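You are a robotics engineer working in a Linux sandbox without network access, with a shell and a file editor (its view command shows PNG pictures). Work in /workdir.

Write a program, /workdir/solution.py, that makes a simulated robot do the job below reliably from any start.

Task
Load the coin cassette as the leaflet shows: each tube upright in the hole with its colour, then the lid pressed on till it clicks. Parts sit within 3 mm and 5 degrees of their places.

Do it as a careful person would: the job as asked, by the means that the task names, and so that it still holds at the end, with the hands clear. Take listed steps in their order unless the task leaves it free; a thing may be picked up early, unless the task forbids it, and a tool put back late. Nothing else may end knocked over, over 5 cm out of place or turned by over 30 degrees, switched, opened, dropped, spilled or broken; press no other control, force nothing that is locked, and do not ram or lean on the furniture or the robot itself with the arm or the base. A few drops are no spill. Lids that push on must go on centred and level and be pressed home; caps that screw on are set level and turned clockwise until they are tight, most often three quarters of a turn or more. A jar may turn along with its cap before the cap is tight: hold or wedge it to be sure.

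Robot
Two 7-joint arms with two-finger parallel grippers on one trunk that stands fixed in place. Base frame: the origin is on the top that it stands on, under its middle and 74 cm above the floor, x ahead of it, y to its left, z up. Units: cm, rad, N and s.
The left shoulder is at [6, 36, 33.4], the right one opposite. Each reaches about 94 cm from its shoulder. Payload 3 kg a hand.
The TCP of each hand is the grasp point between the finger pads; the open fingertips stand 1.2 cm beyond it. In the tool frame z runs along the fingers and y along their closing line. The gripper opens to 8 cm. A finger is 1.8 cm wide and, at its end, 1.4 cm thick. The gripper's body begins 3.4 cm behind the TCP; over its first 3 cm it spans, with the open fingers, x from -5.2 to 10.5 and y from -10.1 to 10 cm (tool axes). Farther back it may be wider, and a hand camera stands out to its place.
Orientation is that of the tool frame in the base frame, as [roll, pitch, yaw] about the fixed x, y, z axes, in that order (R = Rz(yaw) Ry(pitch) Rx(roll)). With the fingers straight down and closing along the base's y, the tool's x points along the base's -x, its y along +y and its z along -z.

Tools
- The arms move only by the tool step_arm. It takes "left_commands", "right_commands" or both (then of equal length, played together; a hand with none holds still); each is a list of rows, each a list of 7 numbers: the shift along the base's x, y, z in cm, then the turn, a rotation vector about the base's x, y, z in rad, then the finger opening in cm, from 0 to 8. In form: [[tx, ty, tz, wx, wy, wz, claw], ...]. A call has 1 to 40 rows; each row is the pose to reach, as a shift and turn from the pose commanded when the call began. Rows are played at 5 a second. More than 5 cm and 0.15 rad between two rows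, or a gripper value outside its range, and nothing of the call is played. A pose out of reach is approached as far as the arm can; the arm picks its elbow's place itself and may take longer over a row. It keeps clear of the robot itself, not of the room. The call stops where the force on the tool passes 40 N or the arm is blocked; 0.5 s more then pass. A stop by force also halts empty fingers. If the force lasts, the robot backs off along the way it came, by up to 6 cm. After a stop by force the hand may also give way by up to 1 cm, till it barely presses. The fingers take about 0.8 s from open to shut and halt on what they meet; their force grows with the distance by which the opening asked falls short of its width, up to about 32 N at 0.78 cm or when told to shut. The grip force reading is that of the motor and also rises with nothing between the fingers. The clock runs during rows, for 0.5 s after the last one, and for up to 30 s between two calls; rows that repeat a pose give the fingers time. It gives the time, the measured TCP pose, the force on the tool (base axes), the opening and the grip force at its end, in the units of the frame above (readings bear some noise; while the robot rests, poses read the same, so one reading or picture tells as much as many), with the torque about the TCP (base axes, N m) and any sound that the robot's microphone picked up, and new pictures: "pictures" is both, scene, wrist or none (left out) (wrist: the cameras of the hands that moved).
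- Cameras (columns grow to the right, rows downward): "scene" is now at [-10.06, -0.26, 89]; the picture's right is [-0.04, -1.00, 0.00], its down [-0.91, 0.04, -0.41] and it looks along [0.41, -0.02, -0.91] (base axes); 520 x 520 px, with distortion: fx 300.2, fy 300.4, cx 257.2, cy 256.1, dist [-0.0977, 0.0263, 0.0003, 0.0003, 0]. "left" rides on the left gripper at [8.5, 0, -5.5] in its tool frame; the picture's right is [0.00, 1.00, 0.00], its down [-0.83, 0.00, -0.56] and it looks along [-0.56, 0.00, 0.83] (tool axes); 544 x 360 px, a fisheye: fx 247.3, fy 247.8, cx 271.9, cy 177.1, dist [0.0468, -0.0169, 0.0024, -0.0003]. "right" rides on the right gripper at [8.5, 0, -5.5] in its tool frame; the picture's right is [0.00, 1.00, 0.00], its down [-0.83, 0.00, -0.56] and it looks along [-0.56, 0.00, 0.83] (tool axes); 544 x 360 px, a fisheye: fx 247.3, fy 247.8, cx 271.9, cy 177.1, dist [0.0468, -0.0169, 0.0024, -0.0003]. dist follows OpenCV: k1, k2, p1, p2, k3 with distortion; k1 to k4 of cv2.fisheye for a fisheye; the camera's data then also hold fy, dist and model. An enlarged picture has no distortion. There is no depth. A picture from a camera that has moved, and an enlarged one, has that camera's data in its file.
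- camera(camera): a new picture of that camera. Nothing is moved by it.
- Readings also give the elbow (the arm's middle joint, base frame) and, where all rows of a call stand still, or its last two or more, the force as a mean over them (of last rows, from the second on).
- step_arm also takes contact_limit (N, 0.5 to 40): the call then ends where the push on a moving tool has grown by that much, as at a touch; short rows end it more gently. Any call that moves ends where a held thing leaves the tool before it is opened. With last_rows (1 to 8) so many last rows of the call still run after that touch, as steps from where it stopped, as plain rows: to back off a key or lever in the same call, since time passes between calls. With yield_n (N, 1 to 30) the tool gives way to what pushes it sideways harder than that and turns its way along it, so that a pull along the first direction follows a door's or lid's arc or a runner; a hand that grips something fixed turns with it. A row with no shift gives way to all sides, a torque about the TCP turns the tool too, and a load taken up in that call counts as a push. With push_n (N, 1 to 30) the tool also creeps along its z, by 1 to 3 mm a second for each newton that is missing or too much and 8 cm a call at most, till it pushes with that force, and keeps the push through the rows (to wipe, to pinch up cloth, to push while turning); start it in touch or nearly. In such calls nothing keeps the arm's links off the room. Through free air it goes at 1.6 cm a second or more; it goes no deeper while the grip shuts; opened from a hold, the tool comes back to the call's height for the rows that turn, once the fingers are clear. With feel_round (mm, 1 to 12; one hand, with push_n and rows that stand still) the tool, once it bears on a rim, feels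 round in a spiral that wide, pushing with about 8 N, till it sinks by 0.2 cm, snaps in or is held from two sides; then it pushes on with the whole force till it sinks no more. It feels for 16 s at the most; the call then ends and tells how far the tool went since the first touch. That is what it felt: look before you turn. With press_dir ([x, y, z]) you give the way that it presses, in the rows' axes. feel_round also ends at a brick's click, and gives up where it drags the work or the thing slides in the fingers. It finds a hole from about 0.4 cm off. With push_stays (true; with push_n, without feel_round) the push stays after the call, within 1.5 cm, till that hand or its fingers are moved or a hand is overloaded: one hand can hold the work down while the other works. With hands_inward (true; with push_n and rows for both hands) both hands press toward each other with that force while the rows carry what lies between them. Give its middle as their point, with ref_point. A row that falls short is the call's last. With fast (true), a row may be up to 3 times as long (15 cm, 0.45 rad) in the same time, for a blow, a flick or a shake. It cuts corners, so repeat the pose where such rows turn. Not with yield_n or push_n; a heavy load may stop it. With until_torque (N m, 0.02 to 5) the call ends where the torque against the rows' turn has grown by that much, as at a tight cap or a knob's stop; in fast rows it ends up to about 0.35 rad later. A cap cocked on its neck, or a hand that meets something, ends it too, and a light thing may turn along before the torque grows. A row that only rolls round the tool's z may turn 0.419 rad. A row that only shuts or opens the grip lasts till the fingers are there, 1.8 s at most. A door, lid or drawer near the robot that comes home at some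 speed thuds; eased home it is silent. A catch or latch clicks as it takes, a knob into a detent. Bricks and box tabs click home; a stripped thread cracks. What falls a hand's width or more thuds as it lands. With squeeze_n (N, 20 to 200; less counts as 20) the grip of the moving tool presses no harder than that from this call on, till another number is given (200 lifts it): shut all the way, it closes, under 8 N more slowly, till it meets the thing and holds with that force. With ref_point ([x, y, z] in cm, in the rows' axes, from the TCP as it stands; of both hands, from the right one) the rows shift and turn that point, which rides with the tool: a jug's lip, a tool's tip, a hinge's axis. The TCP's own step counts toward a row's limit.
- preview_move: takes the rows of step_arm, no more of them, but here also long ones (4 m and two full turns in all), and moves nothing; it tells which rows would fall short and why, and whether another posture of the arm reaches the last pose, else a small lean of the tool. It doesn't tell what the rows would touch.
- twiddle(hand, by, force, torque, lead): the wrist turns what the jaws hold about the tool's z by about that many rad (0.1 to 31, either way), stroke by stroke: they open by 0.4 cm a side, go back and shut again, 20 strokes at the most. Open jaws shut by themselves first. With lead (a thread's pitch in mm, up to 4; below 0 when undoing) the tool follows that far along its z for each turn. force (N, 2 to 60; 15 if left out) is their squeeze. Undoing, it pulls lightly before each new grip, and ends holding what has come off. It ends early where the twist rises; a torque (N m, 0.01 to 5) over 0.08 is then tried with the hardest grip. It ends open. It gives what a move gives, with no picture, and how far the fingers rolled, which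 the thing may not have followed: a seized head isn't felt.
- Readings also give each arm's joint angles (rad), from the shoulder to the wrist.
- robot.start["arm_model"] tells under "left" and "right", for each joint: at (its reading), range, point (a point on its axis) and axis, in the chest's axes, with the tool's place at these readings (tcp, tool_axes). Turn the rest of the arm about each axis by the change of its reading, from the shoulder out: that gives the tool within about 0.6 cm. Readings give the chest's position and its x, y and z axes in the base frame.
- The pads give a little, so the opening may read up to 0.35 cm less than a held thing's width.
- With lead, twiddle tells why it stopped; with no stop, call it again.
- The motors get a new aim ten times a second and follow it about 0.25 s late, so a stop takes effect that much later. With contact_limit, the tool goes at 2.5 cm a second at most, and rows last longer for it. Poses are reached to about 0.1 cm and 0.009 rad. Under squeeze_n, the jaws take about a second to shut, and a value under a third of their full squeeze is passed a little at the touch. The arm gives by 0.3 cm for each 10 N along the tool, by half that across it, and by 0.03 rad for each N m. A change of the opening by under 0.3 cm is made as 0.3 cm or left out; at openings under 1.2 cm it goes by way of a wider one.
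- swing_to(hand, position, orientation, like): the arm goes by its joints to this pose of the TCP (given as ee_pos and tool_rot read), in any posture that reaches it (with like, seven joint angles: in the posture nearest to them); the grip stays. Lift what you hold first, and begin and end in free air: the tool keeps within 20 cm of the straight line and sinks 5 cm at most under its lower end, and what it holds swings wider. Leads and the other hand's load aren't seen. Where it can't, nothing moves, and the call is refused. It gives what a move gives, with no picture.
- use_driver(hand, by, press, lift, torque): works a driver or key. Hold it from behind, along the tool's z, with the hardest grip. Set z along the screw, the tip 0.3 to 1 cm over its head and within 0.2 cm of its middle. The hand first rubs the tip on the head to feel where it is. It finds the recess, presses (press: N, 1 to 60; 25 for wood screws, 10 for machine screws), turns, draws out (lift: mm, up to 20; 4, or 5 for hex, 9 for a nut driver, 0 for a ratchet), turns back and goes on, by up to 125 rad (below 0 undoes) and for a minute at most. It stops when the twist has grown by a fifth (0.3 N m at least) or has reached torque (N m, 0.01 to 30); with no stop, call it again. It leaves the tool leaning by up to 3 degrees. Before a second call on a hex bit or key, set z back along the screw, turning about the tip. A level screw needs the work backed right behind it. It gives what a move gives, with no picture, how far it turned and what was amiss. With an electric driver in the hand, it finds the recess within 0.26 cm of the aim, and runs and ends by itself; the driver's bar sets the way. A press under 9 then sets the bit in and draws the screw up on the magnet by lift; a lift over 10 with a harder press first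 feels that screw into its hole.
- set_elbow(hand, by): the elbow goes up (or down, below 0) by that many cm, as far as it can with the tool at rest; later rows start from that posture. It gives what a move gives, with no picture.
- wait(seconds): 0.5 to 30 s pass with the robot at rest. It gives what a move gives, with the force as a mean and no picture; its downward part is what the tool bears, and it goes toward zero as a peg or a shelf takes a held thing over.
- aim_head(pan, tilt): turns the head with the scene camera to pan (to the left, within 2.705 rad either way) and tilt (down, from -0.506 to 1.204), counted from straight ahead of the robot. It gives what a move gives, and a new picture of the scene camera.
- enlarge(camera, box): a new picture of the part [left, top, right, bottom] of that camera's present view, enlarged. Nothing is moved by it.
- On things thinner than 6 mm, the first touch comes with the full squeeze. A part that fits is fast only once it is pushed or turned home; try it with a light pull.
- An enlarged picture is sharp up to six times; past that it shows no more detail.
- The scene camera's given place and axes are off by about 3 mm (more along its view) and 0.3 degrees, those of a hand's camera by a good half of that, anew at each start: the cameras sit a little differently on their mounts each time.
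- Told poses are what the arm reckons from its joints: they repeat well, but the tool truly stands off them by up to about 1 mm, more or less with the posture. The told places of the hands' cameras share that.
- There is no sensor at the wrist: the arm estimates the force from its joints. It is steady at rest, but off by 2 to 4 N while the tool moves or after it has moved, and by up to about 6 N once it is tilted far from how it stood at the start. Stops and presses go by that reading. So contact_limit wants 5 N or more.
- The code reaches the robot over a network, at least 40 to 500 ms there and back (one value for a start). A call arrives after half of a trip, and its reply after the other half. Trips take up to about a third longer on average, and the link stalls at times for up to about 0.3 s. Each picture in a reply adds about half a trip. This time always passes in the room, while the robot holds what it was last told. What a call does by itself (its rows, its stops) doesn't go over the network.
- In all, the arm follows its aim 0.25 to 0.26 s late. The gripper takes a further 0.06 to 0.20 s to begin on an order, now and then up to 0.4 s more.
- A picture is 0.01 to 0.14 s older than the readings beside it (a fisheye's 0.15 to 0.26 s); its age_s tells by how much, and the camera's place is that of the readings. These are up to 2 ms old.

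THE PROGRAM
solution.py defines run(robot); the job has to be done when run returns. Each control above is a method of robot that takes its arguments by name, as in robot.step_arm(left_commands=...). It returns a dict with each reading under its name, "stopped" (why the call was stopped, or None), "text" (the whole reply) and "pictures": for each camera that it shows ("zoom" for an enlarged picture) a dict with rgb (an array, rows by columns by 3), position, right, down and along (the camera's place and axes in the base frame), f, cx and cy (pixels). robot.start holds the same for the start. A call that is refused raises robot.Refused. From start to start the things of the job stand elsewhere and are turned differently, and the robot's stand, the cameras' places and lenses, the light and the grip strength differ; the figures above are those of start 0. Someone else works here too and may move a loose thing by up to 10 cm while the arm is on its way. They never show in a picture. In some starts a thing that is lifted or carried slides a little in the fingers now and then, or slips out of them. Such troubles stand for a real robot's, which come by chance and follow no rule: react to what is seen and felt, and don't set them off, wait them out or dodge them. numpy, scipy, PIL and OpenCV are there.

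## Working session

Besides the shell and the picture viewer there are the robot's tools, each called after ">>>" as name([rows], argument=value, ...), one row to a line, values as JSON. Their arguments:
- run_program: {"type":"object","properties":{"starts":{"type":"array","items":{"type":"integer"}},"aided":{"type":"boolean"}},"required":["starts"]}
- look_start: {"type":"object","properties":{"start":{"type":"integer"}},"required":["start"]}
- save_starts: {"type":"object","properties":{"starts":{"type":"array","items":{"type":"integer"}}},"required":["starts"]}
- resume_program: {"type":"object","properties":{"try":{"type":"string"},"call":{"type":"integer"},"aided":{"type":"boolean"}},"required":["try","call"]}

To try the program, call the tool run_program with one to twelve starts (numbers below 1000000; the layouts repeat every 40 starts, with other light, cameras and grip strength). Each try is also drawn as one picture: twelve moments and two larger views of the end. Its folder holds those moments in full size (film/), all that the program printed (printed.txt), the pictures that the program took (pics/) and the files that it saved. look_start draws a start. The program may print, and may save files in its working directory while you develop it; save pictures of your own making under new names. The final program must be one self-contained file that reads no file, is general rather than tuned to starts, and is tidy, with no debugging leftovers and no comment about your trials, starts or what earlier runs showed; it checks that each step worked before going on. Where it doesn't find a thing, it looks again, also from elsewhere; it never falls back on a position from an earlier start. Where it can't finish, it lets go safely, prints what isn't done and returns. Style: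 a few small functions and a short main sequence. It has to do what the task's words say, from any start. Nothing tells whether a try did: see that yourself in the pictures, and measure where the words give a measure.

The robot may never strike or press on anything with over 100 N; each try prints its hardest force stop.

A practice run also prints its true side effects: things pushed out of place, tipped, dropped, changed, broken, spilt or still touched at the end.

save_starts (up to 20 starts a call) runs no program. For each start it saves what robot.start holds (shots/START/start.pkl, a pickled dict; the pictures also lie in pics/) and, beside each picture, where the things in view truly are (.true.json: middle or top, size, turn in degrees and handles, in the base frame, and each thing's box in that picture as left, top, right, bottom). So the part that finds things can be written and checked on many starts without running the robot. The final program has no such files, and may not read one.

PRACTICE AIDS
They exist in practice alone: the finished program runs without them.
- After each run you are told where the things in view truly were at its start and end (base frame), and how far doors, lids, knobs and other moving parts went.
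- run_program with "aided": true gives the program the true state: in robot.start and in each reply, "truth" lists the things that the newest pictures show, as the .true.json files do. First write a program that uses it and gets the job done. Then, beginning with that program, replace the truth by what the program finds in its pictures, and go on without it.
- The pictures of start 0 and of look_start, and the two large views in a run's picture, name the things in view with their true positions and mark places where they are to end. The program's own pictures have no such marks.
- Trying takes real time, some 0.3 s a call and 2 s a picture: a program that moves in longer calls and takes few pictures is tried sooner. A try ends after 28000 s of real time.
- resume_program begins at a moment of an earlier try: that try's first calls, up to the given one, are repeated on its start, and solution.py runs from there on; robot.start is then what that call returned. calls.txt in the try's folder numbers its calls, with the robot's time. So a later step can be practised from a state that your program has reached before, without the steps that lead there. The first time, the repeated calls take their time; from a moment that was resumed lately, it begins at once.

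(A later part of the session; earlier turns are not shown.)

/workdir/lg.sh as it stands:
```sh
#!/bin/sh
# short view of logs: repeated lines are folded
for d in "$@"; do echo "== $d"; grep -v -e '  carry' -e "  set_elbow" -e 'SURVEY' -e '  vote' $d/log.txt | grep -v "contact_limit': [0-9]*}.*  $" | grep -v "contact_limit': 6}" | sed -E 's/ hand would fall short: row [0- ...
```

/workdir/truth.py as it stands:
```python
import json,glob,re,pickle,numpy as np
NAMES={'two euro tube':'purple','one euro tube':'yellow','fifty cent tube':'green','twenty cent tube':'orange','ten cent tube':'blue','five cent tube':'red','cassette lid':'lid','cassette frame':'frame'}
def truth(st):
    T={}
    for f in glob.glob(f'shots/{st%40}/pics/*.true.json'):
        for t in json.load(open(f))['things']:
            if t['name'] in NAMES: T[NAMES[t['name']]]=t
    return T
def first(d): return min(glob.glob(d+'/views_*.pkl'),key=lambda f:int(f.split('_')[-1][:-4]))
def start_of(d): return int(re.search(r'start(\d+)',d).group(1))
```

>>> run_program(starts=[5,6,7,8,13,24])

```text
start 5: the program ran to its end; ended at 922 s after 501 calls; force stops 0; side effects: none; picture: runs/026_start5/film.png
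truly, at the start (base frame, cm): cassette frame middle [25.2, -14.5, 6.4], turned 68.0 degrees; two euro tube middle [1.1, -16.0, 5.3], turned -53.0 degrees; one euro tube middle [28.1, 17.2, 5.3], turned 91.0 degrees; fifty cent tube middle [33.0, -33.3, 5.3], turned 180.0 degrees; twenty cent tube middle [10.8, 6.9, 6.0], turned -71.0 degrees; ten cent tube middle [22.4, -34.2, 6.0], turned -99.0 degrees; five cent tube middle [11.6, 11.7, 6.0], turned -82.0 degrees; cassette lid middle [10.3, -13.0, 0.8], turned -82.0 degrees; leaflet middle [47.5, -19.4, 13.3], turned -88.0 degrees
truly, at the end (base frame, cm): cassette frame middle [25.2, -14.5, 6.4], turned 68.0 degrees; two euro tube middle [21.2, -23.2, 6.5], turned -104.0 degrees; one euro tube middle [22.7, -19.7, 6.5], turned -126.0 degrees; fifty cent tube middle [24.1, -16.2, 6.5], turned 83.0 degrees; twenty cent tube middle [25.6, -12.6, 6.5], turned -79.0 degrees; ten cent tube middle [27.0, -9.1, 6.5], turned -136.0 degrees; five cent tube middle [28.4, -5.6, 6.5], turned 150.0 degrees; cassette lid middle [24.8, -14.4, 12.7], turned -112.0 degrees
done

start 6: the program ran to its end; ended at 738 s after 429 calls; force stops 0; side effects: none; picture: runs/026_start6/film.png
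truly, at the start (base frame, cm): cassette frame middle [45.0, 0.9, 6.4], turned -90.0 degrees; two euro tube middle [22.0, -36.0, 5.3], turned -65.0 degrees; one euro tube middle [16.2, 1.2, 5.3], turned -172.0 degrees; twenty cent tube middle [33.6, 16.1, 6.0], turned -64.0 degrees; ten cent tube middle [45.0, -28.0, 6.0], turned -91.0 degrees; five cent tube middle [33.7, 20.9, 6.0], turned -75.0 degrees; cassette lid middle [27.2, -6.6, 0.8], turned -70.0 degrees; leaflet middle [61.9, -9.9, 13.3], turned -90.0 degrees; tube stand middle [33.7, 20.9, 1.4], turned -92.0 degrees; tube stand middle [45.7, -32.7, 1.4], turned -82.0 degrees
truly, at the end (base frame, cm): cassette frame middle [45.0, 0.9, 6.4], turned -90.0 degrees; two euro tube middle [45.5, 10.4, 6.5], turned -141.0 degrees; one euro tube middle [45.5, 6.5, 6.5], turned 68.0 degrees; fifty cent tube middle [45.4, 2.7, 6.5], turned -70.0 degrees; twenty cent tube middle [45.4, -1.1, 6.5], turned -94.0 degrees; ten cent tube middle [45.4, -4.8, 6.5], turned 13.0 degrees; five cent tube middle [45.4, -8.7, 6.5], turned 45.0 degrees; cassette lid middle [45.4, 0.9, 12.7], turned -90.0 degrees
purple: not where it was expected
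done

start 7: the program ran to its end; ended at 2234 s after 1102 calls; force stops 1, the hardest at 41 N; side effects: none; picture: runs/026_start7/film.png
truly, at the start (base frame, cm): cassette frame middle [23.9, -17.6, 6.4], turned 174.0 degrees; two euro tube middle [19.4, -32.9, 5.3], turned 74.0 degrees; one euro tube middle [41.1, -5.3, 5.3], turned -164.0 degrees; fifty cent tube middle [41.9, -38.3, 5.3], turned -111.0 degrees; twenty cent tube middle [35.8, 12.1, 6.0], turned -58.0 degrees; ten cent tube middle [31.9, -35.3, 6.0], turned -104.0 degrees; five cent tube middle [35.5, 16.8, 6.0], turned -69.0 degrees; cassette lid middle [24.0, 11.6, 0.8], turned 101.0 degrees; leaflet middle [56.3, -14.8, 13.3], turned -91.0 degrees; tube stand middle [35.5, 16.8, 1.4], turned -86.0 degrees; tube stand middle [31.5, -40.1, 1.4], turned -95.0 degrees
truly, at the end (base frame, cm): cassette frame middle [23.9, -17.6, 6.4], turned 174.0 degrees; two euro tube middle [33.3, -19.1, 6.5], turned 160.0 degrees; one euro tube middle [29.5, -18.6, 6.5], turned -14.0 degrees; fifty cent tube middle [25.7, -18.2, 6.5], turned 143.0 degrees; twenty cent tube middle [21.9, -17.8, 6.5], turned 27.0 degrees; ten cent tube middle [18.2, -17.4, 6.5], turned -175.0 degrees; five cent tube middle [14.4, -16.9, 6.5], turned -90.0 degrees; cassette lid middle [23.9, -18.0, 12.7], turned 174.0 degrees
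stopped in row 4 (left hand): the held thing left the tool; the commanded pose is now the measured one
stopped in row 6 (left hand): the held thing left the tool; the commanded pose is now the measured one
stopped in row 31 (left hand): the held thing left the tool; the commanded pose is now the measured one
stopped in row 4 (left hand): the force on the tool passed its limit at 41 N (the readings are from after the stop); the commanded pose is now the measured one
yellow: no way to reach it
yellow: no way to reach it
yellow: no way to reach it
stopped in row 9 (left hand): the held thing left the tool; the commanded pose is now the measured one
stopped in row 21 (right hand): the held thing left the tool; the commanded pose is now the measured one
purple: no way to reach it
green: no way to reach it
purple: no way to reach it
the left hand fell short
yellow: no way to reach it
purple: no way to reach it
the left hand fell short
purple: no way to reach it
purple: no way to reach it
yellow: no way to reach it
stopped in row 3 (left hand): the held thing left the tool; the commanded pose is now the measured one
lid: no way to reach it
done

start 8: the program ran to its end; ended at 1464 s after 879 calls; force stops 0; side effects: none; picture: runs/026_start8/film.png
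truly, at the start (base frame, cm): cassette frame middle [34.9, -8.7, 6.4], turned -105.0 degrees; two euro tube middle [20.7, -30.8, 5.3], turned -123.0 degrees; one euro tube middle [39.4, 15.2, 5.3], turned 61.0 degrees; fifty cent tube middle [28.9, -49.5, 5.3], turned -149.0 degrees; twenty cent tube middle [14.2, -0.1, 6.0], turned -102.0 degrees; ten cent tube middle [41.4, -30.2, 6.0], turned -111.0 degrees; five cent tube middle [17.2, 3.6, 6.0], turned -113.0 degrees; cassette lid middle [7.5, -15.7, 0.8], turned 173.0 degrees; leaflet middle [57.2, -10.0, 13.3], turned -90.0 degrees; tube stand middle [40.4, -34.9, 1.4], turned -102.0 degrees
truly, at the end (base frame, cm): cassette frame middle [35.0, -8.8, 6.4], turned -105.0 degrees; two euro tube middle [37.8, 0.3, 6.5], turned -140.0 degrees; one euro tube middle [36.8, -3.4, 6.5], turned 70.0 degrees; fifty cent tube middle [35.9, -7.0, 6.5], turned 76.0 degrees; twenty cent tube middle [34.9, -10.7, 6.5], turned -40.0 degrees; ten cent tube middle [33.9, -14.4, 6.5], turned 159.0 degrees; five cent tube middle [32.9, -18.0, 6.5], turned 159.0 degrees; cassette lid middle [35.4, -8.9, 12.7], turned 75.0 degrees
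stopped in row 6 (left hand): the held thing left the tool; the commanded pose is now the measured one
stopped in row 6 (right hand): the held thing left the tool; the commanded pose is now the measured one
stopped in row 7 (left hand): the held thing left the tool; the commanded pose is now the measured one
stopped in row 5 (right hand): the held thing left the tool; the commanded pose is now the measured one
stopped in row 7 (left hand): the held thing left the tool; the commanded pose is now the measured one
yellow: no way to reach it
done

start 13: the program ran to its end; ended at 956 s after 519 calls; force stops 0; side effects: none; picture: runs/026_start13/film.png
truly, at the start (base frame, cm): cassette frame middle [41.2, -1.4, 6.4], turned -95.0 degrees; two euro tube middle [43.8, -30.1, 1.4], turned 118.0 degrees; one euro tube middle [19.4, 21.8, 5.3], turned 164.0 degrees; fifty cent tube middle [10.2, -24.0, 5.3], turned -122.0 degrees; twenty cent tube middle [39.1, 24.7, 6.0], turned -76.0 degrees; ten cent tube middle [31.0, -26.2, 6.0], turned -72.0 degrees; five cent tube middle [40.3, 29.4, 6.0], turned -87.0 degrees; cassette lid middle [20.5, -9.9, 0.8], turned -9.0 degrees; leaflet middle [60.3, -6.6, 13.3], turned -94.0 degrees; tube stand middle [40.3, 29.4, 1.4], turned -104.0 degrees
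truly, at the end (base frame, cm): cassette frame middle [41.2, -1.4, 6.4], turned -95.0 degrees; two euro tube middle [42.3, 8.1, 6.5], turned -166.0 degrees; one euro tube middle [42.1, 4.3, 6.5], turned 85.0 degrees; fifty cent tube middle [41.7, 0.5, 6.5], turned 173.0 degrees; twenty cent tube middle [41.4, -3.3, 6.5], turned -36.0 degrees; ten cent tube middle [41.1, -7.1, 6.5], turned 58.0 degrees; five cent tube middle [40.7, -10.9, 6.5], turned 160.0 degrees; cassette lid middle [41.6, -1.4, 12.7], turned -95.0 degrees
stopped in row 8 (right hand): the held thing left the tool; the commanded pose is now the measured one
stopped in row 5 (right hand): the held thing left the tool; the commanded pose is now the measured one
done

start 24: the program ran to its end; ended at 960 s after 489 calls; force stops 0; side effects: none; picture: runs/026_start24/film.png
truly, at the start (base frame, cm): cassette frame middle [37.1, -7.3, 6.4], turned -92.0 degrees; two euro tube middle [47.2, -30.9, 5.3], turned 116.0 degrees; one euro tube middle [8.3, 11.3, 1.4], turned 63.0 degrees; fifty cent tube middle [47.5, -19.3, 5.3], turned 108.0 degrees; twenty cent tube middle [23.2, 2.2, 6.0], turned -57.0 degrees; ten cent tube middle [37.1, -26.9, 6.0], turned -88.0 degrees; five cent tube middle [22.7, 7.0, 6.0], turned -68.0 degrees; cassette lid middle [15.3, -15.0, 0.8], turned -141.0 degrees; leaflet middle [61.5, -10.3, 13.3], turned -90.0 degrees; tube stand middle [38.0, -31.6, 1.4], turned -79.0 degrees
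truly, at the end (base frame, cm): cassette frame middle [37.1, -7.3, 6.4], turned -92.0 degrees; two euro tube middle [37.9, 2.2, 6.5], turned -156.0 degrees; one euro tube middle [37.7, -1.6, 6.5], turned 144.0 degrees; fifty cent tube middle [37.6, -5.4, 6.5], turned -133.0 degrees; twenty cent tube middle [37.4, -9.2, 6.5], turned -29.0 degrees; ten cent tube middle [37.3, -13.0, 6.5], turned -76.0 degrees; five cent tube middle [37.2, -16.8, 6.5], turned -100.0 degrees; cassette lid middle [37.5, -7.3, 12.7], turned -92.0 degrees
stopped in row 4 (right hand): the held thing left the tool; the commanded pose is now the measured one
done
```

```bash
cd /workdir
W=170 ./lg.sh runs/026_start7 | grep -v -e preview -e '^ +' 
```

```text
== runs/026_start7
   +7 more
[46] PLAN purple right grip [ 2.04 0. -1.84 0. -0.84 0. ] top 15 STAND [18. 3. 5.24]
[82] PLAN purple right grip [ 0. 0. -3.05 0. 0. 0. ] top 15 SEAT 
[123] PLAN yellow left grip [ 0. 0. -3.05 0. 0. 0. ] top 15 SEAT 
[135] step left {} [34.34, -8.8, 13.83] F [1.7, 1.5, 1.2] w 0.0 the held thing left the tool
[135] RETRY the held thing left the tool
[143] swing_to left 0 [1.2, 30.8, 65.29] [-0.9, -0.5, -0.0, 2.3, 0.1, 1.4, -2.5] 
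[168] PLAN yellow left grip [ 0. 0. -3.05 0. 0. 0. ] top 15 SEAT 
[194] swing_to left 0 [1.29, 30.59, 65.31] [-0.9, -0.5, -0.0, 2.3, 0.1, 1.4, -2.5] 
[220] PLAN green right grip [ 0. 0. -2.75 0. 0. 0. ] top 15 STAND [54. 21. 4.19]
[254] PLAN green left grip [ 0. 0. -3.05 0. 0. 0. ] top 18 SEAT 
[263] step left {} [53.83, 20.97, 17.98] F [2.7, 1.2, -0.9] w 0.0 the held thing left the tool
[263] RETRY the held thing left the tool
[305] PLAN green left grip [-2.58 0. -1. 0. 1.31 0. ] top 14 STAND [51. 30. 4.19]
[315] step left {} [51.12, 30.29, 13.94] F [1.2, 0.3, -0.5] w 0.0 the held thing left the tool
[315] RETRY the held thing left the tool
[359] PLAN green left grip [-2.58 -0. -1. 0. 1.31 0. ] top 14 STAND [48. 36. 0.52]
[393] PLAN green left grip [ 0. 0. -3.05 0. 0. 0. ] top 15 SEAT 
[402] step left {} [47.79, 35.8, 11.8] F [1.6, 0.0, 2.1] w 2.62 the force on the tool passed its limit at 41 N (the readings 
[402] RETRY the force on the tool passed its limit at 41 N (the readings are from after the stop)
[439] PLAN green left grip [ 0. 0. -3.05 0. 0. 0. ] top 18 SEAT 
[477] PLAN orange left grip [ 0. 0. -3.05 0. 0. 0. ] top 15 SEAT 
[480] fit orange [35.687, 12.404, 5.95, 0.0, 0.0, 1.571] -> [35.677, 11.901, 5.76, 0.0, 0.0, 1.571] q [0.75, 0.75] col 0.39
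[503] swing_to left 0 [1.2, 30.6, 65.29] [-0.9, -0.5, -0.0, 2.3, 0.1, 1.4, -2.5] 
[507] RETRY yellow: no way to reach it
[521] RETRY yellow: no way to reach it
[535] RETRY yellow: no way to reach it
   +3 more
[563] PLAN blue left grip [ 0. 0. -3.05 0. 0. 0. ] top 23 SEAT 
[574] step left {} [25.79, -24.18, 23.04] F [0.9, -0.8, 0.1] w 0.0 the held thing left the tool
[574] RETRY the held thing left the tool
[628] PLAN blue right grip [ 0.83 -0. -1.91 0. 2.44 0. ] top 18 LAY [ 48. -45. 2.62]
[642] step right {'contact_limit': 15} [49.74, -46.01, 7.75] F [-2.2, -2.7, 2.2] w 0.0 the held thing left the tool
[642] RETRY the held thing left the tool
[696] PLAN blue right grip [ 1.99 0. -3.29 0. 2.44 0. ] top 23 LAY [42. 39. 2.09]
[723] RETRY purple: no way to reach it
[759] PLAN blue left grip [-2.52 -0. -1.22 0. 1.31 0. ] top 14 STAND [39. 36. 2.62]
[762] fit blue [41.959, 39.779, 1.168, 0.0, 1.571, 2.071] -> [41.827, 39.509, 1.058, 0.0, 1.571, 2.03] q [0.51, 0.53] col 0.84
[783] RETRY green: no way to reach it
[797] RETRY purple: no way to reach it
[821] PLAN blue left grip [ 0. 0. -3.05 0. 0. 0. ] top 15 SEAT 
   +3 more
[846] RETRY the left hand fell short
[848] swing_to left 0 [2.32, 29.89, 65.31] [-1.0, -0.5, 0.0, 2.3, 0.1, 1.4, -2.5] 
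[852] RETRY yellow: no way to reach it
[866] RETRY purple: no way to reach it
[890] PLAN red left grip [ 0. 0. -3.05 0. 0. 0. ] top 15 SEAT 
[911] RETRY the left hand fell short
[914] swing_to left 0 [1.31, 30.79, 65.31] [-0.9, -0.5, -0.0, 2.3, 0.1, 1.4, -2.5] 
[918] RETRY purple: no way to reach it
[954] PLAN lid right grip [ 0. 0. -0.7 0. 0. 0. ] top 8 STAND [18. 6. 5.24]
[980] RETRY purple: no way to reach it
[994] RETRY yellow: no way to reach it
[1015] PLAN lid left grip [ 0. 0. -0.7 0. 0. 0. ] top 19 SEAT 
[1032] step left {} [24.49, -8.02, 18.98] F [1.8, 1.4, 0.4] w 0.0 the held thing left the tool
[1032] RETRY the held thing left the tool
[1058] PLAN lid left grip [ 0. 0. -0.7 0. 0. 0. ] top 19 SEAT 
[1074] fit lid [0.0, 0.0, -0.7, 0.0, 0.0, 0.0] -> [-0.053, 0.112, -0.974, 0.0, -0.003, -0.002] q [0.66, 0.65, 0.66] col 0.40
[1079] step left {'contact_limit': 22} [23.68, -18.02, 13.37] F [1.7, 0.2, 2.9] w 4.14 the force on the tool changed by as much as was asked; the snap
[1088] RETRY lid: no way to reach it
[1102] END
```

View /workdir/runs/026_start7/film.png

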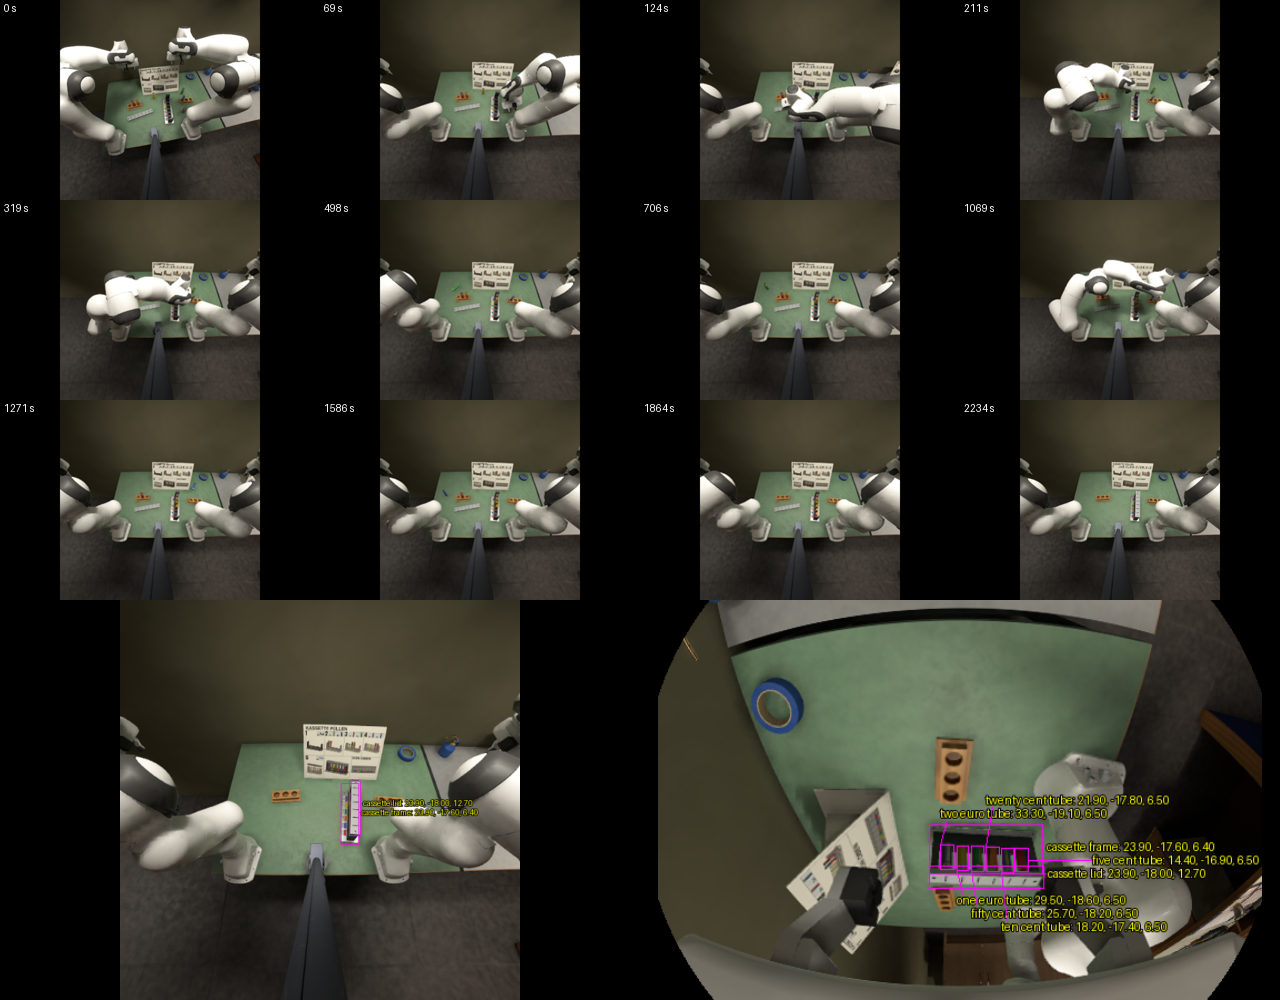

